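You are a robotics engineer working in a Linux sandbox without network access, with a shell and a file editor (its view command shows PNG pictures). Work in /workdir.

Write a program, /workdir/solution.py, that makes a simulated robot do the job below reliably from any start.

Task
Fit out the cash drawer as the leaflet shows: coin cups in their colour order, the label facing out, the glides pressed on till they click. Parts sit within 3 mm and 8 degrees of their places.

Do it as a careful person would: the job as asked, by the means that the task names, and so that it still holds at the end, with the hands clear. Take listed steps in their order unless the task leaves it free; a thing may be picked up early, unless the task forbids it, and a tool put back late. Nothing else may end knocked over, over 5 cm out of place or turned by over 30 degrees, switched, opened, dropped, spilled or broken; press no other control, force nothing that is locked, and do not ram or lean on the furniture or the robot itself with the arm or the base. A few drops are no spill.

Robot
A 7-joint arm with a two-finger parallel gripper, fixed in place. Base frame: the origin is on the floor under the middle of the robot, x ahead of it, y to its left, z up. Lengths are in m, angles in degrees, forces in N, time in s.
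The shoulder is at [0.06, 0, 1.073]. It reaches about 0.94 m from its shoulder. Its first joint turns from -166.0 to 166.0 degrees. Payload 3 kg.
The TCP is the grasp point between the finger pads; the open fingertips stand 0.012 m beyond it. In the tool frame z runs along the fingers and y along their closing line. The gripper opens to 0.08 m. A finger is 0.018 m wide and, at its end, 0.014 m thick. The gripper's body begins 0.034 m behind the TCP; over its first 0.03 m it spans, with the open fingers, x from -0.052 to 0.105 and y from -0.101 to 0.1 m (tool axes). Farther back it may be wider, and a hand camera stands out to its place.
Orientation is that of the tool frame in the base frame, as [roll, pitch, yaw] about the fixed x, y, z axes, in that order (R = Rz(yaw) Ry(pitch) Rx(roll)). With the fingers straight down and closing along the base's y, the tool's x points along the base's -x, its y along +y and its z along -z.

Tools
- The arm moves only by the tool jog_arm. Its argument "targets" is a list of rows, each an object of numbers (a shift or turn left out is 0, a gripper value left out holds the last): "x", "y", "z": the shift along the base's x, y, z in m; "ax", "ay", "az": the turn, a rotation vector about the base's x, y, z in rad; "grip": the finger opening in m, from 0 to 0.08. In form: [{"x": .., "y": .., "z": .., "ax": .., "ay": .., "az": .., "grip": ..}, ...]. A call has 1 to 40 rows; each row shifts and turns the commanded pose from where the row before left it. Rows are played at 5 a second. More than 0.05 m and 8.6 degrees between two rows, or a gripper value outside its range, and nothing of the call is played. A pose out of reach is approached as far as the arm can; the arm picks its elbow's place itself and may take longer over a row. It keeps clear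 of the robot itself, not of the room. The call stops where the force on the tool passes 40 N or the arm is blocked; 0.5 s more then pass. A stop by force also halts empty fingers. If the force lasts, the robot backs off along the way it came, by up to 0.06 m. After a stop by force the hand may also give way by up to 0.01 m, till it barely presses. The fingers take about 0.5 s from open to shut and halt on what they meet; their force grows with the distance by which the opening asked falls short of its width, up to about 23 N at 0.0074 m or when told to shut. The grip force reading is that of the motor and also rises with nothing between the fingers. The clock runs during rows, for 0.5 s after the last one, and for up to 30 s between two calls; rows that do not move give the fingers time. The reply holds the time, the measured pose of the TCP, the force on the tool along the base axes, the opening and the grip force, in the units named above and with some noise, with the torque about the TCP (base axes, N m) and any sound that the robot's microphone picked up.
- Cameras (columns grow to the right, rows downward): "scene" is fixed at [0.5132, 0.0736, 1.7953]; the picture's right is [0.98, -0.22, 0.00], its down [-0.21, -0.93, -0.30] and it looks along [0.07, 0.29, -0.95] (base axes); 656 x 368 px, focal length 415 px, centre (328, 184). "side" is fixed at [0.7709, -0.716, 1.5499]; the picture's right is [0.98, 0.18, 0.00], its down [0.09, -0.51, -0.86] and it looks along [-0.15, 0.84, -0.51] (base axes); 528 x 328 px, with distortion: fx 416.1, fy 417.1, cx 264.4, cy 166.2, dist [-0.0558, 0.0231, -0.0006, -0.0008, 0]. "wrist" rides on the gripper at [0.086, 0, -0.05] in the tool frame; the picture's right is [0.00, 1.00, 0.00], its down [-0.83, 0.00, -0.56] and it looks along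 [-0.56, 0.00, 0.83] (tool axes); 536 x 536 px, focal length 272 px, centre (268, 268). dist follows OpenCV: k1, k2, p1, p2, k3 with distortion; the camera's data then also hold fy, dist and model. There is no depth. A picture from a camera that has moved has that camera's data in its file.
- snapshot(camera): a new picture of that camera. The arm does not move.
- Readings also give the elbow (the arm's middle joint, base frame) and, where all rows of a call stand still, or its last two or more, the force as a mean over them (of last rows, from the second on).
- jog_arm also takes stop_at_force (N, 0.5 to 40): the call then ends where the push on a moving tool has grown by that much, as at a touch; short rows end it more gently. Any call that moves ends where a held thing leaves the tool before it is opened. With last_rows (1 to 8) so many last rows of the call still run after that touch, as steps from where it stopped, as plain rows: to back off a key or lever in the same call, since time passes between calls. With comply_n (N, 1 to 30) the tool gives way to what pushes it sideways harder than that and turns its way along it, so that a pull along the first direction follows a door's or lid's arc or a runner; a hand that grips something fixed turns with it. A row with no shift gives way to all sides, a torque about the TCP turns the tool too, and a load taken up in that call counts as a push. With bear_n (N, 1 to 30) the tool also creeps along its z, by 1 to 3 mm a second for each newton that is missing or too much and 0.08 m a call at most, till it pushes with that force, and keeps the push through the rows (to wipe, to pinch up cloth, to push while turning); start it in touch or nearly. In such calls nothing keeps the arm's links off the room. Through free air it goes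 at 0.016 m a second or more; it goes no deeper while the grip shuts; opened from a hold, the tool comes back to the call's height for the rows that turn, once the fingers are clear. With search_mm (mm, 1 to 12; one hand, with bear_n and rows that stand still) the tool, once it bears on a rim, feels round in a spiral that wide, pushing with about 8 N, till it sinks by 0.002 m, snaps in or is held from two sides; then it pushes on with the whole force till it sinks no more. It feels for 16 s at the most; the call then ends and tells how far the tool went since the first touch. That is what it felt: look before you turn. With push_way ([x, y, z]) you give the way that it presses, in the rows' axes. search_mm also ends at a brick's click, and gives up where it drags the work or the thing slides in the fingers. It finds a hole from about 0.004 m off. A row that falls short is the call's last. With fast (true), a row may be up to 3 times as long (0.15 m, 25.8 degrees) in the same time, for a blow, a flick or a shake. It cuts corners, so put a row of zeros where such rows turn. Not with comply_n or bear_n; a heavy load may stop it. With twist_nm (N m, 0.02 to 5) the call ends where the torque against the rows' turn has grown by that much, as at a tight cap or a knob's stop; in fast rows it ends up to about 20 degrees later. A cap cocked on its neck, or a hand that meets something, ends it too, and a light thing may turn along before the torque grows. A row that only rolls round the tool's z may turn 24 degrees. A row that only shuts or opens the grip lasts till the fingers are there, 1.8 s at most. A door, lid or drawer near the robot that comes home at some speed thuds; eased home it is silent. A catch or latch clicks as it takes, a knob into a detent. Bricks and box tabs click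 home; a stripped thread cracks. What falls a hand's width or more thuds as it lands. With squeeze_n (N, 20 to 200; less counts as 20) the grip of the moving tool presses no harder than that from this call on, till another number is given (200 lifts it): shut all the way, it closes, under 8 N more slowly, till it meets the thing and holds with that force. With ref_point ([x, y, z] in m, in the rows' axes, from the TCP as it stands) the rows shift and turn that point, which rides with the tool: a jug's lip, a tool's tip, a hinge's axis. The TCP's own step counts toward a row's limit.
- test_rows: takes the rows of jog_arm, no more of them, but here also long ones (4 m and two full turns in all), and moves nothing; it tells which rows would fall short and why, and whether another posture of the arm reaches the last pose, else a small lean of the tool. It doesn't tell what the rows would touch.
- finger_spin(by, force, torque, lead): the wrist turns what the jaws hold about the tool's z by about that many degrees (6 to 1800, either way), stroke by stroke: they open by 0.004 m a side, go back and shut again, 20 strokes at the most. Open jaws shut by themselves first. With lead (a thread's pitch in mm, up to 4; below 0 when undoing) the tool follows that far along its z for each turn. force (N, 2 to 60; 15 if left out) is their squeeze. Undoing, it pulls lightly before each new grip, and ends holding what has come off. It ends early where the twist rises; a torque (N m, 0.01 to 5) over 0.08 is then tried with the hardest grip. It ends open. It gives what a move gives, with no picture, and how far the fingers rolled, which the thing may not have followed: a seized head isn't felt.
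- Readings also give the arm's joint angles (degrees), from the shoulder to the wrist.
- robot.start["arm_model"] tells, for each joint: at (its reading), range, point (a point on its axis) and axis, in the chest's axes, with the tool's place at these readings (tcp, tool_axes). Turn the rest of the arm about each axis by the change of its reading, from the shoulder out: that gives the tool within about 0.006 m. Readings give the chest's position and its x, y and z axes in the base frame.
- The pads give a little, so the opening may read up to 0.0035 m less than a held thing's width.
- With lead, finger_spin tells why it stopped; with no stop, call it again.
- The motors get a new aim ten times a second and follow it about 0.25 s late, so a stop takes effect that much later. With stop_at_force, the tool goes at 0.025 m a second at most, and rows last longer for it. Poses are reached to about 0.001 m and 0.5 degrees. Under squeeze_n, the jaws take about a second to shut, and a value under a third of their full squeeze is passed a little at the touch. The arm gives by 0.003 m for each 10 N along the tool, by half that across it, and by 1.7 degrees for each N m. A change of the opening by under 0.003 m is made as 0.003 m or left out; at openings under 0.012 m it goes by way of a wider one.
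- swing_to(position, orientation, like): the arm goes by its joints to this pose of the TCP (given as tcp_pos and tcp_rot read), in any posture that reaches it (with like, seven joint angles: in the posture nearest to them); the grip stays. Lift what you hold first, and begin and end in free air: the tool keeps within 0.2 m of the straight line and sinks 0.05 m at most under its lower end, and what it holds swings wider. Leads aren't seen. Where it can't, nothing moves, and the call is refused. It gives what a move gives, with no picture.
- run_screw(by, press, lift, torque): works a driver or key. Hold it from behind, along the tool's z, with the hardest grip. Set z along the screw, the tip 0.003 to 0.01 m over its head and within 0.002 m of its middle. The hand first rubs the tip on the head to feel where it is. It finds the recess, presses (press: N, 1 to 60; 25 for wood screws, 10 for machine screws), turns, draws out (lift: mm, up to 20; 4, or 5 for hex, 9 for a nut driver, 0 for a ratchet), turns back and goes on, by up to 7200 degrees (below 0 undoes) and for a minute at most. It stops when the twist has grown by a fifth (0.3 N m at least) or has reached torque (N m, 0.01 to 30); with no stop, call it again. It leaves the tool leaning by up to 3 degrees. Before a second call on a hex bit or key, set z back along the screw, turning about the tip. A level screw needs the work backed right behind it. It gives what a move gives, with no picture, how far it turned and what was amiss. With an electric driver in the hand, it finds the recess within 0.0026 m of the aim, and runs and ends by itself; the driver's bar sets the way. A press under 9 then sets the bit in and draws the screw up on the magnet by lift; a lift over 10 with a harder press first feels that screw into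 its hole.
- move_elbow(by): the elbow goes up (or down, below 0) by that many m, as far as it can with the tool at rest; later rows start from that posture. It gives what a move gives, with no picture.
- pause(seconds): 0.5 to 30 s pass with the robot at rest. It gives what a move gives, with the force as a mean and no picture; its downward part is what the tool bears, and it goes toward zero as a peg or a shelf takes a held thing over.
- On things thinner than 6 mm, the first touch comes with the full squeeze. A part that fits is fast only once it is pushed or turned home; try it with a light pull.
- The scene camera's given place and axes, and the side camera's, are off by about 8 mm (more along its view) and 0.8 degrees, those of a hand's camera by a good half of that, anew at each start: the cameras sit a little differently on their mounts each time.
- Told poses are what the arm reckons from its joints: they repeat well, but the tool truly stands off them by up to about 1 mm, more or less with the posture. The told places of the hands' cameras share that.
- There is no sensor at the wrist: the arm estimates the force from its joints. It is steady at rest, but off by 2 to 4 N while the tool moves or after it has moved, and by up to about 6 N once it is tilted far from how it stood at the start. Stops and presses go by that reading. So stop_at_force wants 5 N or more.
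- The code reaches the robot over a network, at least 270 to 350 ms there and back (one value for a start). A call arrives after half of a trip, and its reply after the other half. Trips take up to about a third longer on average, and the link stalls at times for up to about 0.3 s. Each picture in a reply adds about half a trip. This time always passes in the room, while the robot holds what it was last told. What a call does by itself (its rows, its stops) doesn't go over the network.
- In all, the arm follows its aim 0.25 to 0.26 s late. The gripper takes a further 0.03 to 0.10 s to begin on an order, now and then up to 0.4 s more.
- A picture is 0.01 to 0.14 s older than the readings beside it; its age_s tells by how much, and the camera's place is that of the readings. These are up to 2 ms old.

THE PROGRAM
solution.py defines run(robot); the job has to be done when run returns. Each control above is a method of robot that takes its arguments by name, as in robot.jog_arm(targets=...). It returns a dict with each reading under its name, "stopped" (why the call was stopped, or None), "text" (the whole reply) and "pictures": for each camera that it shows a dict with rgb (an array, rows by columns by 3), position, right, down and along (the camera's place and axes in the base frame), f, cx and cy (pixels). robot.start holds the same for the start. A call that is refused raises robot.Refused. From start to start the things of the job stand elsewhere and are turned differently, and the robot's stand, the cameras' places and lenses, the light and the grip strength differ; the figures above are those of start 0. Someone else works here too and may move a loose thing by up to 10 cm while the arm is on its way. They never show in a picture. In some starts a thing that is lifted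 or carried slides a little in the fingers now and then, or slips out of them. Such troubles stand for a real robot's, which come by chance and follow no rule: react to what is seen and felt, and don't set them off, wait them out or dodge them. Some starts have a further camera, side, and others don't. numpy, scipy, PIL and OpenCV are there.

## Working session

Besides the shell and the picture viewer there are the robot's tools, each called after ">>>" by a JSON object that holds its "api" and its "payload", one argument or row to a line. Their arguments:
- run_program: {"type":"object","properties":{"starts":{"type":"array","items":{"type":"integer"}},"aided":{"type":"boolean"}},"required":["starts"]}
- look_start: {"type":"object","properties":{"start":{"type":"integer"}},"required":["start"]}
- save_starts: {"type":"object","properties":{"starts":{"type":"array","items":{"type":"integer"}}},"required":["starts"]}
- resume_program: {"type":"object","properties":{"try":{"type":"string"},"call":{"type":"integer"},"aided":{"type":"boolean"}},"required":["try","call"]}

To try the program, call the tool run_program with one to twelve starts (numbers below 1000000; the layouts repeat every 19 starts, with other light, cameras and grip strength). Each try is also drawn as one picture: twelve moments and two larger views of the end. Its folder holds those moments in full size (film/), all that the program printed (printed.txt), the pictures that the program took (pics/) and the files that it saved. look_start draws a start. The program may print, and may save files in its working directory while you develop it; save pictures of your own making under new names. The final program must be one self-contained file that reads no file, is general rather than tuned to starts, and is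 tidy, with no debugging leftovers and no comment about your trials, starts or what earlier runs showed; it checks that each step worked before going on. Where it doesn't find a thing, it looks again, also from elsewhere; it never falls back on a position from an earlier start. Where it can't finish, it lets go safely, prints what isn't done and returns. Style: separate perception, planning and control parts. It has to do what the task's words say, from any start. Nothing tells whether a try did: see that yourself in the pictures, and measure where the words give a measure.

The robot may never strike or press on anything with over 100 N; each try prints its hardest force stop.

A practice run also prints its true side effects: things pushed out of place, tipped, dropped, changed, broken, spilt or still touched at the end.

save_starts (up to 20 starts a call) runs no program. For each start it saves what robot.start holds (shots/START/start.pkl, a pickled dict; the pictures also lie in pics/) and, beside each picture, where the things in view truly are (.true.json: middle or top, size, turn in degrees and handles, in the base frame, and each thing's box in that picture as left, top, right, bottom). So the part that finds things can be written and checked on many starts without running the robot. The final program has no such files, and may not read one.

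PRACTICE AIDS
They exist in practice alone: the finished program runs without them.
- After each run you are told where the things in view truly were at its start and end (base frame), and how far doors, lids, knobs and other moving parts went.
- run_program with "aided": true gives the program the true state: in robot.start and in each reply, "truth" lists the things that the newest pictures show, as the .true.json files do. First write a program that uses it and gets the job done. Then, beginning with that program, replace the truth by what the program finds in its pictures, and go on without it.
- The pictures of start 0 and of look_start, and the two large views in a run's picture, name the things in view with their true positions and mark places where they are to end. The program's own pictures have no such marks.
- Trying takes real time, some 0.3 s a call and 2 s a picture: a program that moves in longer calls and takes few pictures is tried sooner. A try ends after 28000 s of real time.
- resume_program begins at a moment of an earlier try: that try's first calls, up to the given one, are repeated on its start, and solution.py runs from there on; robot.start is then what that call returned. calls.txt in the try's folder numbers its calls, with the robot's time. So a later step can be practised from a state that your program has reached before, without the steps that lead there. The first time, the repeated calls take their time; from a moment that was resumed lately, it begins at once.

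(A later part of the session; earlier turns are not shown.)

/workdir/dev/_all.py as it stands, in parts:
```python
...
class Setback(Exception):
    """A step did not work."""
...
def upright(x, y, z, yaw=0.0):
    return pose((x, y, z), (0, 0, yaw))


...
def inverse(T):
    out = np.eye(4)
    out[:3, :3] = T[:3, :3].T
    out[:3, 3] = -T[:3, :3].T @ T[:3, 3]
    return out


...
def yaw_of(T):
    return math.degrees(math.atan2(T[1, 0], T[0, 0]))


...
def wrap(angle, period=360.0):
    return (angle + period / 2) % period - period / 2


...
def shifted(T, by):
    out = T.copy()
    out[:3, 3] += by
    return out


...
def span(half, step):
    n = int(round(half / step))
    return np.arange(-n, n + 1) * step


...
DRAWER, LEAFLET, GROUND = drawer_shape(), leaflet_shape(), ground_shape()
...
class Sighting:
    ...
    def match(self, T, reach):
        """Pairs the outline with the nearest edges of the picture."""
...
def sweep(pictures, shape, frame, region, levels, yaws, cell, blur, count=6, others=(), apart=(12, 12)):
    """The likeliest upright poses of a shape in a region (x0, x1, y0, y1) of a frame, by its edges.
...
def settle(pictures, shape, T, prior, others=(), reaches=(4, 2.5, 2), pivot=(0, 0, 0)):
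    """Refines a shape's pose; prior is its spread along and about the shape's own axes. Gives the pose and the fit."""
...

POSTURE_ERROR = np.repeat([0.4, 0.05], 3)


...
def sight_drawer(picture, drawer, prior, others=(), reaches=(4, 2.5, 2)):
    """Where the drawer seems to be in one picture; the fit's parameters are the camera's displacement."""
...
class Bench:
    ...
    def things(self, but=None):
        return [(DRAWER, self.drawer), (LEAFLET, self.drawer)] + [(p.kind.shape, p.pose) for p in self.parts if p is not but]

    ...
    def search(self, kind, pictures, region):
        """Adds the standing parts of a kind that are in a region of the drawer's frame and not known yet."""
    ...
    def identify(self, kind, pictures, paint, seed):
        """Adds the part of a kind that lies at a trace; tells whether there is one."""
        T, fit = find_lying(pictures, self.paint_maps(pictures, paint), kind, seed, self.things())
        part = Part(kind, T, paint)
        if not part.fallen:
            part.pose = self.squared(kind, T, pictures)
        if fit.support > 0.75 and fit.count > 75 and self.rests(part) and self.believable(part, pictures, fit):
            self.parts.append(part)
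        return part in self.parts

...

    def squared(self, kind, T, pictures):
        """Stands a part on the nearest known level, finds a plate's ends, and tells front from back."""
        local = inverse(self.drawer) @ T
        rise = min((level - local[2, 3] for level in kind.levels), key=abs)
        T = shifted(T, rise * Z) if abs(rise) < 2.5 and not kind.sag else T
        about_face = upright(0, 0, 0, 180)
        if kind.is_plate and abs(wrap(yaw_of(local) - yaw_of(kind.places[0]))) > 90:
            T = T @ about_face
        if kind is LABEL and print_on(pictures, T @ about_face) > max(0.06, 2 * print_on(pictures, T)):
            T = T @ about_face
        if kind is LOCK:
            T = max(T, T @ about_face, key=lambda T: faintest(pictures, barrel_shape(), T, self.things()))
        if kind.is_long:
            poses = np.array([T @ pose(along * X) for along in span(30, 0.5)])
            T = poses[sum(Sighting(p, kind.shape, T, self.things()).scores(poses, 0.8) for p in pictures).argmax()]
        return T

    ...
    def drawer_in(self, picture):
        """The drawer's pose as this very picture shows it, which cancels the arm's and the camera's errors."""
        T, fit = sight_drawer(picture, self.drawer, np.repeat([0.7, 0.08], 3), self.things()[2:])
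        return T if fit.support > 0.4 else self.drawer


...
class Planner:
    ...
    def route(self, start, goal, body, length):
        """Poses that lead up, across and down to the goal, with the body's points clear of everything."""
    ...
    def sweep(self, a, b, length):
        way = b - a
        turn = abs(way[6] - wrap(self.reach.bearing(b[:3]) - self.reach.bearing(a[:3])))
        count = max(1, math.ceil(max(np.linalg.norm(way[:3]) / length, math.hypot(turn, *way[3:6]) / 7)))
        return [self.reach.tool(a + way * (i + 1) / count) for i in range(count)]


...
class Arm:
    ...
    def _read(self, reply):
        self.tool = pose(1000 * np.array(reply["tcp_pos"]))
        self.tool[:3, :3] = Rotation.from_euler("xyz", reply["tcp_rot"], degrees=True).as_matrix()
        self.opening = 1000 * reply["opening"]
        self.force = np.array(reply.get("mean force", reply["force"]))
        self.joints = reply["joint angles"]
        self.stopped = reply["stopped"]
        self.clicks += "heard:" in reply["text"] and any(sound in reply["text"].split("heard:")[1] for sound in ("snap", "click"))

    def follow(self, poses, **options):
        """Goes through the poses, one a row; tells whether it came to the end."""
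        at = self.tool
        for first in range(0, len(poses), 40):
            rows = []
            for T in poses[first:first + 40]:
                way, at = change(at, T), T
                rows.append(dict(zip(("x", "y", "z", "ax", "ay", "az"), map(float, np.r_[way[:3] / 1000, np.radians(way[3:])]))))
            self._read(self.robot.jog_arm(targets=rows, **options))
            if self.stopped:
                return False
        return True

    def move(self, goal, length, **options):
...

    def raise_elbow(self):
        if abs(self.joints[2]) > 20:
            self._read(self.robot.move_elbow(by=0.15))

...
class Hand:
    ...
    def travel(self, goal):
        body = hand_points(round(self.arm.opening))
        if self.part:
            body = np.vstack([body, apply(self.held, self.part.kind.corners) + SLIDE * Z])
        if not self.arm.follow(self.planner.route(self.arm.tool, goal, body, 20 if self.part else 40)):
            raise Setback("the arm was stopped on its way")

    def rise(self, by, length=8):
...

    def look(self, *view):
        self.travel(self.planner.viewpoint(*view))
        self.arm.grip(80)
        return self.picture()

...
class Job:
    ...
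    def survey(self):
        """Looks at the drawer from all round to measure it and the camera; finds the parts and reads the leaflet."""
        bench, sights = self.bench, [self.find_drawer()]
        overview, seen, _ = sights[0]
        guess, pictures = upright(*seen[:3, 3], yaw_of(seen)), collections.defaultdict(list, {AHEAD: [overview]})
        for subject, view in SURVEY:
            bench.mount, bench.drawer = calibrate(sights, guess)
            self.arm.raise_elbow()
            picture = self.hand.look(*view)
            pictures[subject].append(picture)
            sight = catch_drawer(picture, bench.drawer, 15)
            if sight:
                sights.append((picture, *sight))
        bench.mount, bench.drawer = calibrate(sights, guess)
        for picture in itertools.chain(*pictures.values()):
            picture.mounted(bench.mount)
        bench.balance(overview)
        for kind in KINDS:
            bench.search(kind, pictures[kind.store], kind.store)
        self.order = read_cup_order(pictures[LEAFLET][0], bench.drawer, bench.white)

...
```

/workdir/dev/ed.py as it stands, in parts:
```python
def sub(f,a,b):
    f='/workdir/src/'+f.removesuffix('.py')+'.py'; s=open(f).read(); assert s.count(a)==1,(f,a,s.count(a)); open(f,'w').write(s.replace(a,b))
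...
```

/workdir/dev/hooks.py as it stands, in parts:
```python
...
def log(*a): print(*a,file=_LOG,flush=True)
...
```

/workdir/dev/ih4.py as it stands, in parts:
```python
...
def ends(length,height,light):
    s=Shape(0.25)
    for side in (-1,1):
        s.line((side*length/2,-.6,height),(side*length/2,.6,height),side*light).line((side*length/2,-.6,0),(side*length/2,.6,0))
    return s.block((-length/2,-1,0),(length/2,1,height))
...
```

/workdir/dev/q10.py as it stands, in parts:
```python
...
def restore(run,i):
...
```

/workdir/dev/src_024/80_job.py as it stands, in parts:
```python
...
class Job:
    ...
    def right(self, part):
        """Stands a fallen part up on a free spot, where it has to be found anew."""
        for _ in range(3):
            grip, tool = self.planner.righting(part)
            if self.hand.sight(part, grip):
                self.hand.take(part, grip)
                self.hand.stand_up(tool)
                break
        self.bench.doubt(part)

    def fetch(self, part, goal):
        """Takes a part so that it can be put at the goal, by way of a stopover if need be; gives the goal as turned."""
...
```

```bash
cd /workdir && cat dev/hooks.py dev/more.py dev/x_inject.py dev/ed.py dev/q10.py dev/reg2.py dev/sm.py dev/inj.sh; ls; ls runs 2>/dev/null | tail -20
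```

```text
# ---- dev hooks
import pickle as _pk, time as _time
_LOG=open('log.txt','w'); _SH=[]; _ST={}
np.set_printoptions(suppress=True,linewidth=200,precision=2)
def log(*a): print(*a,file=_LOG,flush=True)
class _Robot:
    def __init__(s,r): s.r=r; s.start=r.start; s.Refused=r.Refused; s.n=0; s.clock=0; s.truth=None
    def __getattr__(s,name):
        def call(**k):
            out=getattr(s.r,name)(**k); s.n+=1; s.clock=out.get('clock',s.clock)
            if name=='snapshot':
                s.truth=out.get('truth'); j=_ST.get('job'); arm=_ST.get('arm')
                d=dict(out['pictures'][k['camera']]); d.update(camera=k['camera'],call=s.n,truth=s.truth,tool=arm.tool,opening=arm.opening,joints=arm.joints)
                if j: d.update(mount=j.bench.mount,drawer=j.bench.drawer,parts=[(p.kind.name,p.pose.copy(),p.fitted) for p in j.bench.parts])
                _SH.append(d); log(f'[{s.n}] pic {len(_SH)-1} t={s.clock} q={arm.joints}')
            elif name!='pause' or 'sound' in out['text']:
                extra=[l for l in out['text'].split('\n') if not any(l.startswith(w) for w in ('clock','tcp_','force','wrist_t','opening','finger_f','joint','elbow','chest','mean force','truth'))]
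                j=_ST.get('job'); at=''
                if j and j.bench.drawer is not None and 'tcp_pos' in out: at=apply(inverse(j.bench.drawer),1000*np.array(out['tcp_pos']))
                log(f'[{s.n}] {name}',len(k.get('targets',())),{a:b for a,b in k.items() if a!='targets'} or '',at,'F',out.get('force'),'op',out.get('opening'),' | '.join(extra)[:300])
            return out
        return call
def _wrap(owner,name,after):
    f=owner[name] if isinstance(owner,dict) else getattr(owner,name)
    def g(*a,**k):
        try: r=f(*a,**k)
        except Setback as e:
            log('  SETBACK in',name,e); raise
        after(r,*a,**k); return r
    if isinstance(owner,dict): owner[name]=g
    else: setattr(owner,name,g)
def _six(T): return np.r_[T[:3,3],turn_of(T)]
_G=globals()
_wrap(Arm,'__init__',lambda r,s,*a:_ST.update(arm=s))
_wrap(Job,'__init__',lambda r,s,*a:_ST.update(job=s))
_wrap(_G,'calibrate',lambda r,s,g:log('  calib',len(s),_six(r[0]),r[1][:3,3],round(yaw_of(r[1]),3)))
_wrap(_G,'catch_drawer',lambda r,p,g,room:log('  catch',r and (_six(inverse(g)@r[0]),round(r[1].support,2),r[1].count)))
_wrap(_G,'spot_drawer',lambda r,*a:log('  spot',[(T[:3,3].round(),round(yaw_of(T))) for T in r[:3]]))
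#MORE
_run=run
def run(robot):
    t=_time.process_time(); R=_ST['robot']=_Robot(robot)
    try: _run(R)
    except Exception:
        import traceback; log(traceback.format_exc()); print(traceback.format_exc()[-600:])
    finally:
        j=_ST.get('job'); _pk.dump(dict(shots=_SH,start={k:v for k,v in robot.start.items() if k!='pictures'},mount=j and j.bench.mount,drawer=j and j.bench.drawer),open('data.pkl','wb')); log('cpu',_time.process_time()-t)
def _loc(T): return inverse(_ST['job'].bench.drawer)@T
def _truth(part):
    tr=_ST['robot'].truth
    if not tr: return ''
    L=tr if isinstance(tr,list) else sum([v for v in tr.values() if isinstance(v,list)],[])
    c=np.vstack(part.kind.shape.corners); mid=apply(part.pose,(c.min(0)+c.max(0))/2); D=_ST['job'].bench.drawer
    L=[t for t in L if isinstance(t,dict) and 'centre' in t and part.kind.name.split()[-1] in t['name']]
    if not L: return ''
    t=min(L,key=lambda t:np.linalg.norm(1000*np.array(t['centre'])-mid))
    return f"est-true {(mid-1000*np.array(t['centre']))@D[:3,:3]} tilt {t['tilt']}"
def _ov(*it): _SH[-1].setdefault('overlay',[]).extend(it)
_fits=[]
_wrap(_G,'fit_edges',lambda r,*a,**k:_fits.append(r))
def _refit(f):
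    def g(s,part,picture):
        b=part.pose; _fits.clear(); r=f(s,part,picture); _ov((part.kind.name,part.pose))
        log('  refit',part.kind.name,r,_six(inverse(b)@part.pose),[(round(x.support,2),x.count) for x in _fits],_truth(part)); return r
    return g
Bench.refit=_refit(Bench.refit)
def _inhand(f):
    def g(s,part,picture,held):
        _fits.clear(); r=f(s,part,picture,held); _ov((part.kind.name,picture.tool@r))
        log('  in_hand',_six(inverse(held)@r),[(round(x.support,2),x.count) for x in _fits],_truth(dataclasses.replace(part,pose=picture.tool@r))); return r
    return g
Bench.in_hand=_inhand(Bench.in_hand)
def _din(r,s,p):
    _ov(('drawer',r)); at=p.tool[:3,3].copy(); at[2]=s.drawer[2,3]+50; q=apply(inverse(s.drawer),at)
    log('  drawer_in',apply(inverse(s.drawer)@r,q)-q,turn_of(inverse(s.drawer)@r),round(_fits[-1].support,2),_fits[-1].count)
_wrap(Bench,'drawer_in',_din)
_wrap(Hand,'press',lambda r,s,p,f:log('  PRESSED',p.kind.name,f,np.round(r,2)))
_wrap(Job,'secure',lambda r,s,p,g,c:log('  SECURE',p.kind.name,r,_six(inverse(g)@p.pose)))
for _n in ('travel','sight','measure','set_down'): _wrap(Hand,_n,lambda *a:0)
_wrap(Job,'fetch',lambda *a:0)
_wrap(Hand,'set_down',lambda r,s,T:log('  SET DOWN',_six(_loc(T))))
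_wrap(Job,'look_round',lambda r,s,k,*a:log('  REVIEW',k.name,np.round(a),[('*'*int(p.fallen),_loc(p.pose)[:3,3].round().astype(int).tolist()) for p in s.bench.spare(k)],'missing',[q.name for q in KINDS if s.bench.missing(q)]))
_wrap(Hand,'lower',lambda r,s,p,*a:log('  INSERTED',s.part.kind.name,_six(inverse(p)@s.arm.tool@s.held)))
_wrap(Hand,'take',lambda r,s,p,g,w:log('  TAKEN',p.kind.name,p.colour,_six(_loc(p.pose)),'heading',round(wrap(yaw_of(_loc(s.arm.tool))+180)),'lean',round(180-tilt_of(s.arm.tool)),_six(s.held@g)))
_wrap(Job,'survey',lambda r,s:log('  SURVEY',s.order,len(s.bench.parts)))
_wrap(Planner,'righting',lambda r,s,p:log('  RIGHTING',p.kind.name,'tilt',round(tilt_of(p.pose)),'at',r[0][:3,3].round(),'w',r[1],'leans',round(180-tilt_of(p.pose@r[0])),round(180-tilt_of(r[2])),'left',round(tilt_of(r[2]@inverse(r[0]))),_loc(r[2])[:3,3].round()))
def _fl(r,ps,m,k,seed,o):
    for d in _SH[-len(ps):]: d.setdefault('overlay',[]).append((k.name,r[0])); d['seed']=seed
    log('  LYING',k.name,'pics',len(_SH)-len(ps),_loc(r[0]@pose(k.middle))[:3,3].round(),'tilt',round(tilt_of(r[0])),round(r[1].support,2),r[1].count,_truth(Part(k,r[0])))
_wrap(_G,'find_lying',_fl)
_wrap(Bench,'traces',lambda r,s,*a:log('  TRACES',[(c,apply(inverse(s.drawer),p).round().astype(int).tolist()) for c,p in r]))
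_wrap(Planner,'tug',lambda r,s,p:log('  TUG',p.kind.name,_loc(r[0])[:3,3].round(),(r[1]@s.bench.drawer[:3,:3]).round()))
_DROP={'on':False}; _KINDS=(WEIGHT,CUP,LOCK,GLIDE); _SHARE=1.0
_travel0=Hand.travel
def _travel(s,goal):
    if _DROP['on'] and s.part:
        _DROP['on']=False; rng=_DROP['rng']; arm=s.arm
        body=np.vstack([hand_points(round(arm.opening)),apply(s.held,s.part.kind.corners)+SLIDE*Z])
        P=s.planner.route(arm.tool,goal,body,20)[:38]
        n=min(len(P),int(rng.integers(1,7)) if rng.random()<.65 else int(rng.integers(1,len(P)+1)))
        at=arm.tool; rows=[]
        for T in P[:n+2]:
            way,at=change(at,T),T; rows.append(dict(zip(("x","y","z","ax","ay","az"),map(float,np.r_[way[:3]/1000,np.radians(way[3:])]))))
        rows[n-1]['grip']=min(80,s.width+8)/1000
        arm._read(arm.robot.jog_arm(targets=rows)); arm.rest(); arm.grip(0)
        log('  DROPPED',s.part.kind.name,_loc(P[n-1])[:3,3].round(),'row',n,'of',len(P))
        raise Setback('injected')
    return _travel0(s,goal)
Hand.travel=_travel
_fit0=Job.fit
def _fit(s,kind,place,colour):
    _DROP.setdefault('rng',np.random.default_rng(int(abs(s.bench.drawer[0,3])*100)))
    _DROP['on']=on=kind in _KINDS and _DROP['rng'].random()<_SHARE; n=_ST['robot'].n
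    try:
        _fit0(s,kind,place,colour); log('RESULT ok',kind.name,on,_ST['robot'].n-n)
    except Setback as e:
        log('RESULT LOST',kind.name,on,e,_ST['robot'].n-n); print('LOST',kind.name,e); s.hand.withdraw()
        if s.bench.missing(kind): s.bench.parts.append(Part(kind,s.bench.drawer@upright(0,0,-500),colour,fitted=True))
Job.fit=_fit
def sub(f,a,b):
    f='/workdir/src/'+f.removesuffix('.py')+'.py'; s=open(f).read(); assert s.count(a)==1,(f,a,s.count(a)); open(f,'w').write(s.replace(a,b))
def add(f,t):
    f='/workdir/src/'+f; open(f,'a').write(t)
from reg import *
import time
def restore(run,i):
    R,P=load_run(run); b,_,_=survey(run); d=R['shots'][i]
    b.parts=[Part(KIND[n],T,None,fitted=f) for n,T,f in d['parts']]
    L=truths(R['shots'][max(0,i-40):i+3])
    for p in b.parts:
        if p.kind is CUP: p.colour=min([t for t in L if 'cup' in t['name']],key=lambda t:np.linalg.norm(1000*np.array(t['centre'])-p.pose[:3,3]))['name'].split()[0]
        elif p.kind.paints: p.colour=p.kind.paints[0]
    b.upset=set(KINDS)
    return R,P,b,Planner(Reach(R['start']),b)
def plan(pl,p):
    D=inverse(pl.bench.drawer); t0=time.time(); s=''
    try:
        if p.fallen:
            g,w,T=pl.righting(p); s=f'w {w} at {g[:3,3].round()} pick {180-tilt_of(p.pose@g):.0f} place {180-tilt_of(T):.0f} left {tilt_of(T@inverse(g)):.0f} at {apply(D,T[:3,3]).round()}'
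        else: s='hold' if pl.hold(p,p.pose,None) else 1/0
    except (NoRoom,ZeroDivisionError):
        try: T,w=pl.tug(p); s=f'TUG {apply(D,T[:3,3]).round()} {(w@D[:3,:3].T).round()}'
        except Setback: s='HEMMED'
    return f'{p.kind.name} {apply(D@p.pose,p.kind.middle).round()} tilt {tilt_of(p.pose):.0f}: {s} {time.time()-t0:.1f}s'
if __name__=='__main__':
  for a in sys.argv[1:]:
    run,i=a.split(':'); i=int(i); R,P,b,pl=restore(run,i); n,T=R['shots'][i]['overlay'][0]
    p=Part(KIND[n],T); b.parts.append(p); print(a,plan(pl,p),flush=True)
from reg import *
import re
for run in sys.argv[1:]:
    b,pics,L=survey(run)
    for k in KINDS: b.search(k,pics[k.store],k.store)
    res=check(b,L); order=read_cup_order(pics[LEAFLET][0],b.drawer,b.white); del pics
    R=load_data(run); bad=[]; n=0; i=None; ok={}
    for l in open(f'/workdir/runs/{run}/log.txt'):
        m=re.search(r'pic (\d+)',l)
        if m: i=int(m.group(1))
        if l.startswith('  refit') and ' True' in l: ok[i]=1
    for i in ok:
        d=R['shots'][i]; name,T=d['overlay'][0]; k=KIND[name]
        if not k.paints or run>='020' and k is GLIDE: continue
        p=Picture(d,d['tool'],d['opening']).mounted(R['mount']); part=Part(k,T); b.parts=[part]; n+=1
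        _,fit=settle([p],k.shape,T,(1,1,.4,0,0,1),b.things(part))
        if not b.believable(part,[p],fit,part): bad.append((i,name,round(fit.support,2),paint_of([p],k,T,b.things(part),b.white)))
    print(run,res,'' if order==('yellow','red','green','blue') else order,n,bad,flush=True)
import sys,re,glob
# sm.py runprefix : one line per anomaly
for d in sorted(glob.glob('/workdir/runs/'+sys.argv[1]+'*'),key=lambda s:int(s.split('start')[-1])):
    L=open(d+'/log.txt').read().split('\n'); name=d.split('/')[-1]; out=[]; kind=''; blocked=0; call=''; pr=[]; t=0
    for l in L:
        m=re.match(r'\[(\d+)\]',l)
        if m: call=m.group(1)
        m=re.search(r' t=([\d.]+)',l)
        if m: t=float(m.group(1))
        if 'TAKEN' in l: kind=l.split('TAKEN ')[1].split(' [')[0].replace(' None',''); blocked=0; c0=call
        if l.startswith('[') and "'stop_at_force': 8" in l and 'force on the tool' in l: blocked+=1
        if 'search_mm' in l: out.append(f'{call}:feel {kind}')
        if 'INSERTED' in l and blocked>(1 if 'label' not in l else 0): out.append(f'{call}:{kind} {blocked} touches')
        if 'SETBACK in' in l and not re.search('in (fetch|set_down) ',l) or 'in fetch' in l and 'gripped' in l: out.append(f'{call}:'+l.split('SETBACK in ')[1])
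        if 'left the tool' in l: out.append(f'{call}:SLIP {kind} '+l.split('F [')[0].split('  ')[-1])
        if 'passed its limit' in l or 'blocked' in l: out.append(f'{call}:HARD '+l.split('|')[-1][:70])
        if 'SECURE' in l and 'False' in l: out.append(f'{call}:'+l.strip()[:70])
        if 'SET DOWN' in l: out.append(f'{call}:stopover')
        if 'in_hand' in l:
            v=[float(x) for x in re.search(r'in_hand \[(.*?)\]',l).group(1).split()]
            if abs(v[2])>1.6: out.append(f'{call}:slide {kind} {v[2]} '+l.split(']',2)[-1][-42:])
        if 'PRESSED' in l:
            v=[float(x) for x in l[l.index('[')+1:-1].split()]; pr.append(v[0])
            if v[1]>2.5 or '.5 [' in l: out.append(f'{call}:'+l.strip())
        if 'heard' in l and 'snap' not in l: out.append(f'{call}:'+l[l.index('heard'):][:30])
        if 'SURVEY' in l and not l.endswith('19'): out.append(l.strip())
        if 'Traceback' in l: out.append('CRASH')
    snaps=sum('heard: snap' in l for l in L)
    print(name,f'calls {call} t {t:.0f} snaps {snaps} presses {len(pr)} [{min(pr or [0])},{max(pr or [0])}]',open(d+'/printed.txt').read().strip()[-160:].replace('\n',' '))
    for o in out: print('     ',o)
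#!/bin/bash
# inj.sh RUN [from-pattern] : short story of the recoveries that took long
for r in "$@"; do echo == $r; grep -E "DROPPED|RESULT|LYING|RIGHTING|TUG|SETBACK in (sight|take|righting|lower|tug|fetch)|left the tool|passed its limit|Traceback" /workdir/runs/$r/log.txt | grep -v injected | sed 's/  */ /g; s/note weight/W/; s/coin cup/C/; s/SETBACK in//; s/est-true.*\]/true/; s/\. / /g; s/\.\]/]/g' | cut -c1-95 | awk -v lim=${LIM:-110} '{b=b"\n"$0} /RESULT/{if ($NF>lim || /LOST/) {n=split(b,a,"\n"); for(i=2;i<=n;i++) if(i<=ENVIRON["N"]+1||i==n) print a[i]} else if (/True/) ok=ok" "$3":"$NF; b=""} END{print "quick:"ok; if(b!="") print b}'; done
dev
pics
runs
shots
solution.py
src
start0
view
020_start1
020_start2
020_start3
021_start3
022_start1
023_start4
023_start5
023_start6
024_start14
024_start16
024_start17
024_start18
024_start26
024_start32
025_start1
025_start7
026_start13
026_start2
026_start3
026_start8
```

```bash
cd /workdir && for r in runs/024_* runs/026_*; do python - $r <<'P'
import sys,re,numpy as np
q=np.array([eval(m) for m in re.findall(r'q=(\[.*?\])',open(sys.argv[1]+'/log.txt').read())])
print(sys.argv[1],len(q),'q3 pct',np.percentile(q[:,2],[0,5,50,95,100]).round(), 'elbow calls',open(sys.argv[1]+'/log.txt').read().count('move_elbow'))
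P
done; grep -h "reach" runs/026_*/log.txt | cut -c1-330 | awk 'NR%40==1' | head -8; grep -h move_elbow runs/024_*/log.txt | cut -c1-250 | head -4
```

```text
runs/024_start14 60 q3 pct [-17.  -1.   9.  32.  39.] elbow calls 3
runs/024_start16 73 q3 pct [-27. -16.  -5.  22.  33.] elbow calls 3
runs/024_start17 63 q3 pct [-26. -16.   8.  28.  37.] elbow calls 4
runs/024_start18 64 q3 pct [-16.  -8.   3.  23.  37.] elbow calls 4
runs/024_start26 60 q3 pct [-15.  -8.  13.  30.  34.] elbow calls 0
runs/024_start32 60 q3 pct [-23. -23.  -4.  17.  19.] elbow calls 2
runs/026_start13 1769 q3 pct [-126.  -88.  -19.   15.   55.] elbow calls 3
runs/026_start2 454 q3 pct [-54. -29.   8.  74.  89.] elbow calls 1
runs/026_start3 701 q3 pct [-127. -104.  -90.   12.   53.] elbow calls 1
runs/026_start8 299 q3 pct [-100.  -65.  -26.   11.   23.] elbow calls 0
[18] move_elbow 0 {'by': 0.15} [108.27 -43.06 166.32] F [-0.8, 0.2, -0.8] op 0.0799 out of reach, approached as far as the arm can: row 1
[2097] jog_arm 6  [-282.16 -148.7   206.75] F [0.1, 0.5, -0.9] op 0.08 out of reach, approached as far as the arm can: row 2 (row 2: joint 1 at its end (1 is at the shoulder); short by 0.006 m and 6.0 degrees)
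[2210] jog_arm 8  [-255.33 -122.49  157.55] F [0.1, 0.0, -1.5] op 0.0796 out of reach, approached as far as the arm can: row 3 (row 3: joint 1 at its end (1 is at the shoulder); short by 0.011 m and 6.0 degrees)
[2313] jog_arm 40 {'stop_at_force': 8.0} [-263.81 -118.94  217.45] F [0.4, 0.5, 0.8] op 0.0264 out of reach, approached as far as the arm can: row 1 (row 1: joint 1 at its end (1 is at the shoulder); short by 0.005 m and 1.0 degrees)
[2395] jog_arm 40 {'stop_at_force': 8.0} [-247.6   -97.39  196.25] F [0.4, 0.9, 0.9] op 0.026 out of reach, approached as far as the arm can: row 1 (row 1: joint 1 at its end (1 is at the shoulder); short by 0.004 m and 1.0 degrees)
[2490] jog_arm 40 {'stop_at_force': 8.0} [-235.71  -83.4   193.55] F [0.7, 0.3, -0.2] op 0.026 out of reach, approached as far as the arm can: row 1 (row 1: joint 1 at its end (1 is at the shoulder); short by 0.005 m and 2.0 degrees)
[2578] jog_arm 20  [-219.85  -66.59  199.45] F [0.4, 0.2, -0.1] op 0.0796 out of reach, approached as far as the arm can: row 1 (row 1: joint 1 at its end (1 is at the shoulder); short by 0.008 m and 6.0 degrees)
[2661] jog_arm 6 {'stop_at_force': 8.0} [-222.47  -65.67  185.25] F [0.2, -0.5, 0.9] op 0.026 out of reach, approached as far as the arm can: row 1 (row 1: joint 1 at its end (1 is at the shoulder); short by 0.004 m and 1.0 degrees)
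[27] move_elbow 0 {'by': 0.15} [ 89.52  61.44 215.28] F [0.0, -2.0, -0.5] op 0.08 out of reach, approached as far as the arm can: row 1
[31] move_elbow 0 {'by': 0.15} [-290.91  -81.85  214.45] F [-0.4, -0.3, 0.0] op 0.08 out of reach, approached as far as the arm can: row 1
[35] move_elbow 0 {'by': 0.15} [-277.09  -49.91  214.38] F [0.4, -2.3, -0.8] op 0.08 out of reach, approached as far as the arm can: row 1
[18] move_elbow 0 {'by': 0.15} [107.32 -48.51 170.87] F [-0.7, 1.1, 0.0] op 0.0799 out of reach, approached as far as the arm can: row 1
```

```bash
cd /workdir && cat dev/reg.py dev/lib.py dev/q8.py dev/v.py
```

```text
from lib import *
def truths(shots):
    seen={}
    for d in shots:
        tr=d.get('truth') or []
        L=tr if isinstance(tr,list) else sum([v for v in tr.values() if isinstance(v,list)],[])
        for t in L:
            if isinstance(t,dict) and 'centre' in t: seen[(t['name'],tuple(np.round(t['centre'],2)))]=t
    return list(seen.values())
def survey(run):
    R=load_data(run)
    W=[d for d in R['shots'] if d['camera']=='wrist'][:12]
    P=[Picture(d,d['tool'],d['opening']).mounted(R['mount']) for d in W]
    b=Bench(P[0]); b.drawer=R['drawer']; b.mount=R['mount']; P=P[2:]; b.balance(P[0])
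    pics={AHEAD:[P[0],P[1],P[9]],RIGHT:[P[3],P[4]],LEFT:[P[6],P[7]],LEAFLET:[P[5]]}
    return b,pics,truths(W[2:])
def check(b,L):
    out=[f'MISSING {k.name}' for k in KINDS if b.missing(k)]
    for p in b.parts:
        c=p.kind.corners; mid=apply(p.pose,(c.min(0)+c.max(0))/2)
        M=[t for t in L if p.kind.name.split()[-1] in t['name']]
        if not M: continue
        t=min(M,key=lambda t:np.linalg.norm(1000*np.array(t['centre'])-mid)); e=(mid-1000*np.array(t['centre']))@b.drawer[:3,:3]
        if np.linalg.norm(e)>4 and p.kind is not GLIDE or p.kind is CUP and p.colour not in t['name']: out.append(f'{p.kind.name} {p.colour or ""} {e.round(1)}')
    return out
if __name__=='__main__':
    runs=sys.argv[1:] or [r for r in sorted(os.listdir('/workdir/runs')) if r>='015' and os.path.exists(f'/workdir/runs/{r}/data.pkl') and r[:3]!='018']
    for run in runs:
        b,pics,L=survey(run)
        for k in KINDS: b.search(k,pics[k.store],k.store)
        print(run,len(L),check(b,L),flush=True)
import glob, pickle, sys, os
_src=''.join(open(f).read()+'\n\n' for f in sorted(glob.glob('/workdir/src/[0-9]*.py')))
open('/workdir/dev/_all.py','w').write(_src)
exec(compile(_src,'/workdir/dev/_all.py','exec'))
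KIND={k.name:k for k in KINDS}
np.set_printoptions(suppress=True,linewidth=200,precision=2)
def tool_of(p):
    T=np.eye(4); T[:3,:3]=Rotation.from_euler('xyz',p['rot'],degrees=True).as_matrix(); T[:3,3]=1000*np.array(p['tcp']); return T
def load_shots(run):
    out=[]
    for p in pickle.load(open(run+'/shots.pkl','rb')):
        q=Picture(p,tool_of(p),p['opening']*1000); q.name=p['name']; q.O=p['O']*1000; q.truth=p.get('truth'); out.append(q)
    return out
def draw(pic,items,scale=3,crop=None,pad=25,flip=True,label=None):
    px=[]
    for it in items:
        s=Sighting(pic,*it); px.append(s.image(it[1])[0])
    if crop is None:
        a=np.vstack(px+[np.zeros((0,2))]); crop=(0,0,*pic.size) if len(a)==0 else (*np.maximum(a.min(0)-pad,0).astype(int),*np.minimum(a.max(0)+pad,pic.size).astype(int))
    if scale>20: scale=scale/max(crop[2]-crop[0],crop[3]-crop[1])
    im=cv2.resize(pic.rgb[crop[1]:crop[3],crop[0]:crop[2],::-1],None,fx=scale,fy=scale,interpolation=cv2.INTER_CUBIC)
    for a,c in zip(px,itertools.cycle([(0,0,255),(0,255,0),(255,0,255),(255,255,0)])):
        for q in (a-crop[:2]+.5)*scale-.5: cv2.circle(im,tuple((q*16).round().astype(int)),13,c,-1,cv2.LINE_AA,4)
    if flip: im=np.ascontiguousarray(im[::-1,::-1])
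    if label is not None: cv2.putText(im,str(label),(3,13),0,.45,(0,255,255),1)
    return im
def mont(ims,cols,out='/workdir/view/a.png'):
    h=max(i.shape[0] for i in ims); w=max(i.shape[1] for i in ims)
    ims=[cv2.copyMakeBorder(i,0,h-i.shape[0]+2,0,w-i.shape[1]+2,cv2.BORDER_CONSTANT) for i in ims]
    while len(ims)%cols: ims.append(np.zeros_like(ims[0]))
    cv2.imwrite(out,np.vstack([np.hstack(ims[r:r+cols]) for r in range(0,len(ims),cols)]))
def parametric(build,P,views,prior=2.0,reaches=(5,3,2,2),quiet=False,free=None,mount=None):
    """offline: fit named dimensions. build(dict)->Shape; views: (picture,T or func(P)->T,others).
    free=(mm,deg): per-view camera errors kept in picture.err; mount: dict with 'M' refined too"""
    from scipy.spatial import cKDTree
    names=list(P); x0=np.array([P[k] for k in names],float); x=x0.copy(); n=len(x); nv=len(views)
    for p,_,_ in views:
        if not hasattr(p,'err'): p.err=np.zeros(6)
    for reach in reaches:
        if mount is not None:
            for p,_,_ in views: p.camera=p.told@mount['M']@offset(p.err)
        def outl(xx):
            d=dict(zip(names,xx)); return build(type('g',(),d)),d
        sh,d=outl(x); seen=[]; Ts=[]
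        for p,T,o in views:
            TT=T(d) if callable(T) else T; Ts.append(TT); seen.append(Sighting(p,sh,TT,o).match(TT,reach))
        err=np.concatenate([-s.distance for s in seen]); tr=np.concatenate([s.weight for s in seen]); J=[]
        for e in np.eye(n):
            sh2,d2=outl(x+1e-3*e); col=[]; sh2.solids=[]
            for s,(p,T,o) in zip(seen,views):
                TT=T(d2) if callable(T) else T
                if not len(s.points): continue
                pts=sh2.outline(apply(inverse(TT),p.eye))[0]; dd,i=cKDTree(pts).query(s.points)
                col.append(np.where(dd<.02,((p.project(apply(TT,pts[i]))-s.pixels)*s.normals).sum(1)/1e-3,0))
            J.append(np.concatenate(col))
        J=np.array(J).T; pr=np.full(n,prior); cur=x-x0
        if free:
            B=np.zeros((len(err),6*nv+6)); k=0
            for j,(s,T) in enumerate(zip(seen,Ts)):
                c=s.picture.camera; m=len(s.points)
                for a,e in enumerate(np.eye(6)):
                    B[k:k+m,6*j+a]=B[k:k+m,6*nv+a]=(s.misfit(c@inverse(offset(.01*e))@inverse(c)@T)-s.misfit(T))/.01
                k+=m
            J=np.c_[J,B]; pr=np.r_[pr,np.tile(np.repeat(free,3),nv),np.repeat(mount.get('sd',(3,.3)),3)]; cur=np.r_[cur,np.concatenate([p.err for p,_,_ in views]),np.zeros(6)]
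        step=np.zeros(len(pr))
        for sc in np.geomspace(reach/2,reach/3,6):
            w=tr/(1+((err+J@step)/sc)**2)**2; H=J.T@(J*w[:,None])+np.diag(pr**-2.)
            step=-np.linalg.solve(H,J.T@(w*err)+cur/pr**2)
        x=x+step[:n]
        if free:
            for j,(p,_,_) in enumerate(views): p.err=p.err+step[n+6*j:n+6*j+6]
            mount['M']=mount['M']@offset(step[-6:])
    if mount is not None:
        for p,_,_ in views: p.camera=p.told@mount['M']@offset(p.err)
    sd=np.sqrt(np.diag(np.linalg.inv(H)))
    if not quiet: print(' '.join(f'{k}={a:.2f}'+(f'({b:.1f})' if b>.15 else '') for k,a,b in zip(names,x,sd)),'| med',np.median(abs(err[tr>.5])).round(2))
    return dict(zip(names,x))
@functools.lru_cache(1)
def load_data(run): return pickle.load(open(f'/workdir/runs/{run}/data.pkl','rb'))
class _Lazy:
    def __init__(s,R): s.R=R
    def __len__(s): return len(s.R['shots'])
    def __getitem__(s,i):
        if isinstance(i,slice): return [s[j] for j in range(len(s))[i]]
        d=s.R['shots'][i]; p=Picture(d,d['tool'],d['opening']).mounted(s.R['mount']) if d['camera']=='wrist' else Picture(d)
        p.d=d; return p
def load_run(run):
    R=load_data(run); return R,_Lazy(R)
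from reg import *
import time
def tr_of(part,L):
    c=part.kind.corners; mid=apply(part.pose,(c.min(0)+c.max(0))/2)
    M=[t for t in L if part.kind.name.split()[-1] in t['name']]
    if not M: return ''
    t=min(M,key=lambda t:np.linalg.norm(1000*np.array(t['centre'])-mid))
    return f"err {np.linalg.norm(mid-1000*np.array(t['centre'])):.1f} truetilt {t['tilt']} {t['name'][:8]}"
if __name__=='__main__':
  for run in sys.argv[1:]:
    b,pics,L=survey(run); R,P=load_run(run); P=P[-6:]; L=truths(R['shots'][-6:])
    d=[d for d in R['shots'] if d.get('parts')][0]
    b.parts=[Part(KIND[n],T) for n,T,f in d['parts'] if 'div' in n or n in('pull','label')]
    D=inverse(b.drawer); b.upset=set(KINDS)
    print(run,[(t['name'][:10],apply(D,1000*np.array(t['centre'])).round().astype(int).tolist(),round(t['tilt'])) for t in L if any(w in t['name'] for w in('weight','cup','glide','lock'))])
    for (x,y),pp in zip(((300,-60),(0,40),(-325,-50)),(P[:2],P[2:4],P[4:])):
        region=(x - 220, min(x + 220, RIGHT[1]), max(y - 220, RIGHT[2]), y + 220)
        for k in (CUP,WEIGHT,LOCK,GLIDE):
            t0=time.time(); T=b.traces(k,pp,region); t1=time.time()
            for paint,pt in T:
                if not b.missing(k): break
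                n=len(b.parts); t2=time.time(); b.identify(k,pp,paint,pt)
                q=b.parts[-1]
                print('  ',k.name,paint,apply(D,pt).round(),f'{t1-t0:.1f}s {time.time()-t2:.1f}s',f'-> tilt {tilt_of(q.pose):.0f} {tr_of(q,L)}' if len(b.parts)>n else 'no',flush=True)
    pl=Planner(Reach(R['start']),b)
    b.spots=[T[:3,3]+13*Z*('div' in n) for n,T,f in d['parts'] if n in('note weight','coin cup','glide')]
    for p in b.parts[6:]:
        s=''; t0=time.time()
        if p.fallen:
            try:
                g,w,T=pl.righting(p); s=f'w {w} pick {180-tilt_of(p.pose@g):.0f} place {180-tilt_of(T):.0f} left {tilt_of(T@inverse(g)):.0f} at {apply(D,T[:3,3]).round()} {time.time()-t0:.1f}s'
            except Setback as e: s=f'NO {time.time()-t0:.1f}s'
        print('  R',p.kind.name,p.colour,apply(D@p.pose,p.kind.middle).round(),round(tilt_of(p.pose)),s,flush=True)
    mont([draw(p,[(q.kind.shape,q.pose) for q in b.parts[6:]],1.2,crop=(0,110,536,536)) for p in P[::2]],3,f'/workdir/view/{run}.png')
from lib import *
# v.py run cols size idx[:x0,y0,x1,y1]...  (-o overlay of the model as it stood at the next picture)
a=sys.argv[1:]; ov='-o' in a; a=[x for x in a if x!='-o']
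R,P=load_run(a[0]); ims=[]
for f in a[3:]:
    crop=None
    if ':' in f: f,c=f.split(':'); crop=tuple(int(x) for x in c.split(','))
    i=int(f); p=P[i]; items=[]
    if ov:
        items=p.d.get('overlay') 
        items=[(DRAWER if n=='drawer' else KIND[n].shape,T) for n,T in items] if items else [(DRAWER,R['drawer'])]
    ims.append(draw(p,items,scale=int(a[2]),crop=crop or (0,0,*p.size),flip=p.tool is not None,label=i))
mont(ims,int(a[1]))
```

```bash
cd /workdir && grep -c "out of reach" runs/01[79]*/log.txt runs/024*/log.txt | tr '\n' ' '; grep -h "jog_arm.*out of reach" runs/01[79]*/log.txt runs/024*/log.txt | cut -c1-250 | head; python - <<'P'
import re,glob,numpy as np
np.set_printoptions(suppress=True,precision=2,linewidth=200)
def rd(f):
    o=[]
    for l in open(f):
        m=re.match(r'  drawer_in \[(.*?)\] \[(.*?)\] ([\d.]+) (\d+)',l)
        if m: v=np.array(m.group(1).split(),float); o.append((np.hypot(*v[:2]),abs(float(m.group(2).split()[2])),float(m.group(3)),int(m.group(4))))
    return np.array(o)
A=np.vstack([rd(f) for f in glob.glob('runs/01[79]*/log.txt')+glob.glob('runs/024*/log.txt')]); print(len(A)); print(np.percentile(A,[0,1,5,50,95,99,100],axis=0))
B=rd('runs/026_start13/log.txt'); print(B[::max(1,len(B)//25)].T)
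P
```

```text
runs/017_start1/log.txt:1 runs/017_start11/log.txt:0 runs/017_start2/log.txt:1 runs/017_start3/log.txt:2 runs/017_start5/log.txt:1 runs/017_start6/log.txt:1 runs/019_start12/log.txt:2 runs/019_start13/log.txt:3 runs/019_start15/log.txt:2 runs/019_start7/log.txt:3 runs/019_start8/log.txt:0 runs/019_start9/log.txt:3 runs/024_start14/log.txt:3 runs/024_start16/log.txt:3 runs/024_start17/log.txt:4 runs/024_start18/log.txt:4 runs/024_start26/log.txt:0 runs/024_start32/log.txt:2 Traceback (most recent call last):
  File "<stdin>", line 9, in <module>
    return _nx.concatenate(arrs, 0, dtype=dtype, casting=casting)
           ~~~~~~~~~~~~~~~^^^^^^^^^^^^^^^^^^^^^^^^^^^^^^^^^^^^^^^
ValueError: all the input array dimensions except for the concatenation axis must match exactly, but along dimension 1, the array at index 0 has size 4 and the array at index 4 has size 0
```

```bash
cd /workdir && python - <<'P'
import re,glob,numpy as np
np.set_printoptions(suppress=True,precision=2,linewidth=200)
def rd(f):
    o=[]
    for l in open(f):
        m=re.match(r'  drawer_in \[(.*?)\] \[(.*?)\] ([\d.]+) (\d+)',l)
        if m: v=np.array(m.group(1).split(),float); o.append((np.hypot(*v[:2]),abs(float(m.group(2).split()[2])),float(m.group(3)),int(m.group(4))))
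    return np.array(o).reshape(-1,4)
A=np.vstack([rd(f) for f in glob.glob('runs/01[79]*/log.txt')+glob.glob('runs/024*/log.txt')]); print(len(A)); print(np.percentile(A,[0,1,5,50,95,99,100],axis=0))
B=rd('runs/026_start13/log.txt'); print(B[::max(1,len(B)//22)].T)
P
```

```text
437
[[  0.     0.     0.     0.  ]
 [  0.02   0.     0.62 138.56]
 [  0.07   0.     0.83 180.8 ]
 [  0.3    0.02   0.94 278.  ]
 [  1.17   0.08   1.   604.2 ]
 [  1.54   0.1    1.   649.48]
 [  1.78   0.1    1.   664.  ]]
[[  0.21   0.5    0.     0.     0.     0.     0.     0.     0.     0.     0.     0.     0.     0.     0.     0.     0.     0.     1.17   0.     0.66   0.     0.     0.  ]
 [  0.03   0.02   0.     0.     0.     0.     0.     0.     0.     0.     0.     0.     0.     0.     0.     0.     0.     0.     0.02   0.     0.03   0.     0.     0.  ]
 [  0.98   0.92   0.22   0.18   0.08   0.18   0.17   0.38   0.05   0.13   0.12   0.11   0.04   0.12   0.08   0.1    0.06   0.1    0.43   0.13   0.43   0.1    0.12   0.1 ]
 [524.   216.    57.    43.    14.    86.    84.   180.     5.    93.    88.    80.     4.    88.    58.    72.    13.    73.   191.    64.   145.    32.    86.    18.  ]]
```

```bash
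cd /workdir && cp -r src dev/src_026 && cd dev && python - <<'P'
from ed import *
# 1 elbow, falling short
sub('70_arm','''        self.stopped = reply["stopped"]
''','''        self.stopped = reply["stopped"]
        self.fell_short = "out of reach" in reply["text"]
''')
sub('70_arm','''            if self.stopped:
                return False
        return True
''','''            if self.stopped or self.fell_short:
                return False
        return True
''')
sub('70_arm','''    def raise_elbow(self):
        if abs(self.joints[2]) > 20:
''','''    def raise_elbow(self, swing):
        """Brings the elbow back up if it has swung out by more than this."""
        if abs(self.joints[2]) > swing:
''')
sub('75_hand','''        if not self.arm.follow(self.planner.route(self.arm.tool, goal, body, 20 if self.part else 40)):
            raise Setback("the arm was stopped on its way")
''','''        for _ in range(3):
            arrived = self.arm.follow(self.planner.route(self.arm.tool, goal, body, 20 if self.part else 40))
            if self.arm.stopped:
                break
            self.arm.raise_elbow(45 if arrived else 0)
            if arrived:
                return
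        raise Setback("the arm was stopped on its way")
''')
sub('75_hand','''    def look(self, *view):
''','''    def look(self, *view):
        self.arm.raise_elbow(20)
''')
sub('80_job','''            self.arm.raise_elbow()
''','')
# 2 drawer tracking
sub('50_bench','''        T, fit = sight_drawer(picture, self.drawer, np.repeat([0.7, 0.08], 3), self.things()[2:])
        return T if fit.support > 0.4 else self.drawer
''','''        T, fit = sight_drawer(picture, self.drawer, VIEW_ERROR, self.things()[2:])
        if fit.support < 0.7 and self.track_drawer(picture, fit.support + 0.2):
            T, fit = sight_drawer(picture, self.drawer, VIEW_ERROR, self.things()[2:])
        return T if fit.support > 0.4 else self.drawer

    def track_drawer(self, picture, least):
        """Tells whether the drawer has been pushed aside, and if so, follows it with what stands in it."""
        others = self.things()[2:]
        for _, T in sweep([picture], DRAWER, self.drawer, (-20, 20, -20, 20), [0], span(6, 1), 2, 2.0, 3, others):
            T, fit = settle([picture], DRAWER, T, (3, 3, 0, 0, 0, 1), others)
            if fit.support > max(least, 0.6) and fit.count > 100:
                for part in filter(self.in_drawer, self.parts):
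                    part.pose = T @ inverse(self.drawer) @ part.pose
                self.drawer = T
                return True
        return False
''')
sub('40_drawer','''POSTURE_ERROR = np.repeat([0.4, 0.05], 3)
''','''POSTURE_ERROR, VIEW_ERROR = np.repeat([0.4, 0.05], 3), np.repeat([0.7, 0.08], 3)
''')
# 3 identify only levels
sub('50_bench','''        if not part.fallen:
            part.pose = self.squared(kind, T, pictures)
''','''        if not part.fallen:
            part.pose = self.grounded(kind, T)
''')
sub('50_bench','''    def squared(self, kind, T, pictures):
        """Stands a part on the nearest known level, finds a plate's ends, and tells front from back."""
        local = inverse(self.drawer) @ T
        rise = min((level - local[2, 3] for level in kind.levels), key=abs)
        T = shifted(T, rise * Z) if abs(rise) < 2.5 and not kind.sag else T
        about_face = upright(0, 0, 0, 180)
        if kind.is_plate and abs(wrap(yaw_of(local) - yaw_of(kind.places[0]))) > 90:
''','''    def grounded(self, kind, T):
        """Stands a part on a known level if it is near one."""
        rise = min((self.drawer[2, 3] + level - T[2, 3] for level in kind.levels), key=abs)
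        return shifted(T, rise * Z) if abs(rise) < 2.5 and not kind.sag else T

    def squared(self, kind, T, pictures):
        """Tells a part's front from its back, and finds a divider's ends."""
        T, about_face = self.grounded(kind, T), upright(0, 0, 0, 180)
        if kind.is_plate and abs(wrap(yaw_of(T) - yaw_of(self.drawer @ kind.places[0]))) > 90:
''')
P
cat > q11.py <<'P'
from q10 import *
import re
run='026_start13'; i=None; L=[]
for l in open(f'/workdir/runs/{run}/log.txt'):
    m=re.search(r'pic (\d+)',l)
    if m: i=int(m.group(1))
    m=re.match(r'  drawer_in \[(.*?)\] \[(.*?)\] ([\d.]+) (\d+)',l)
    if m and float(m.group(3))<.7: L.append(i)
for i in L[:6]+L[6::25]:
    R,P,b,pl=restore(run,i); D=b.drawer; t=time.time(); r=b.track_drawer(P[i],.3)
    _,fit=sight_drawer(P[i],b.drawer,VIEW_ERROR,b.things()[2:])
    E=inverse(D)@b.drawer; print(i,r,E[:3,3].round(1),round(yaw_of(E),2),round(fit.support,2),round(time.time()-t,1))
P
python q11.py
```

```text
33 False [0. 0. 0.] 0.0 0.0 0.6
85 False [0. 0. 0.] 0.0 0.0 0.3
136 False [0. 0. 0.] 0.0 0.0 0.4
159 True [ 4.4 -4.9 -0. ] -1.06 0.8 0.7
160 True [ 4.1 -4.7 -0. ] -1.04 0.93 0.7
161 True [ 4.2 -4.5  0. ] -1.0 0.89 0.7
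162 False [0. 0. 0.] 0.0 0.0 0.5
668 True [-12.6 -19.1   0. ] 1.63 0.89 1.7
749 True [-12.5 -19.    0. ] 1.58 0.9 1.8
816 True [-12.4 -18.8   0. ] 1.59 0.9 1.6
884 True [-12.7 -18.6  -0. ] 1.43 0.99 0.8
958 True [-12.7 -18.4   0. ] 1.6 0.9 1.6
1026 True [-12.7 -18.4   0. ] 1.61 0.87 1.5
1257 True [-12.4 -15.1   0. ] 2.43 0.88 1.3
```

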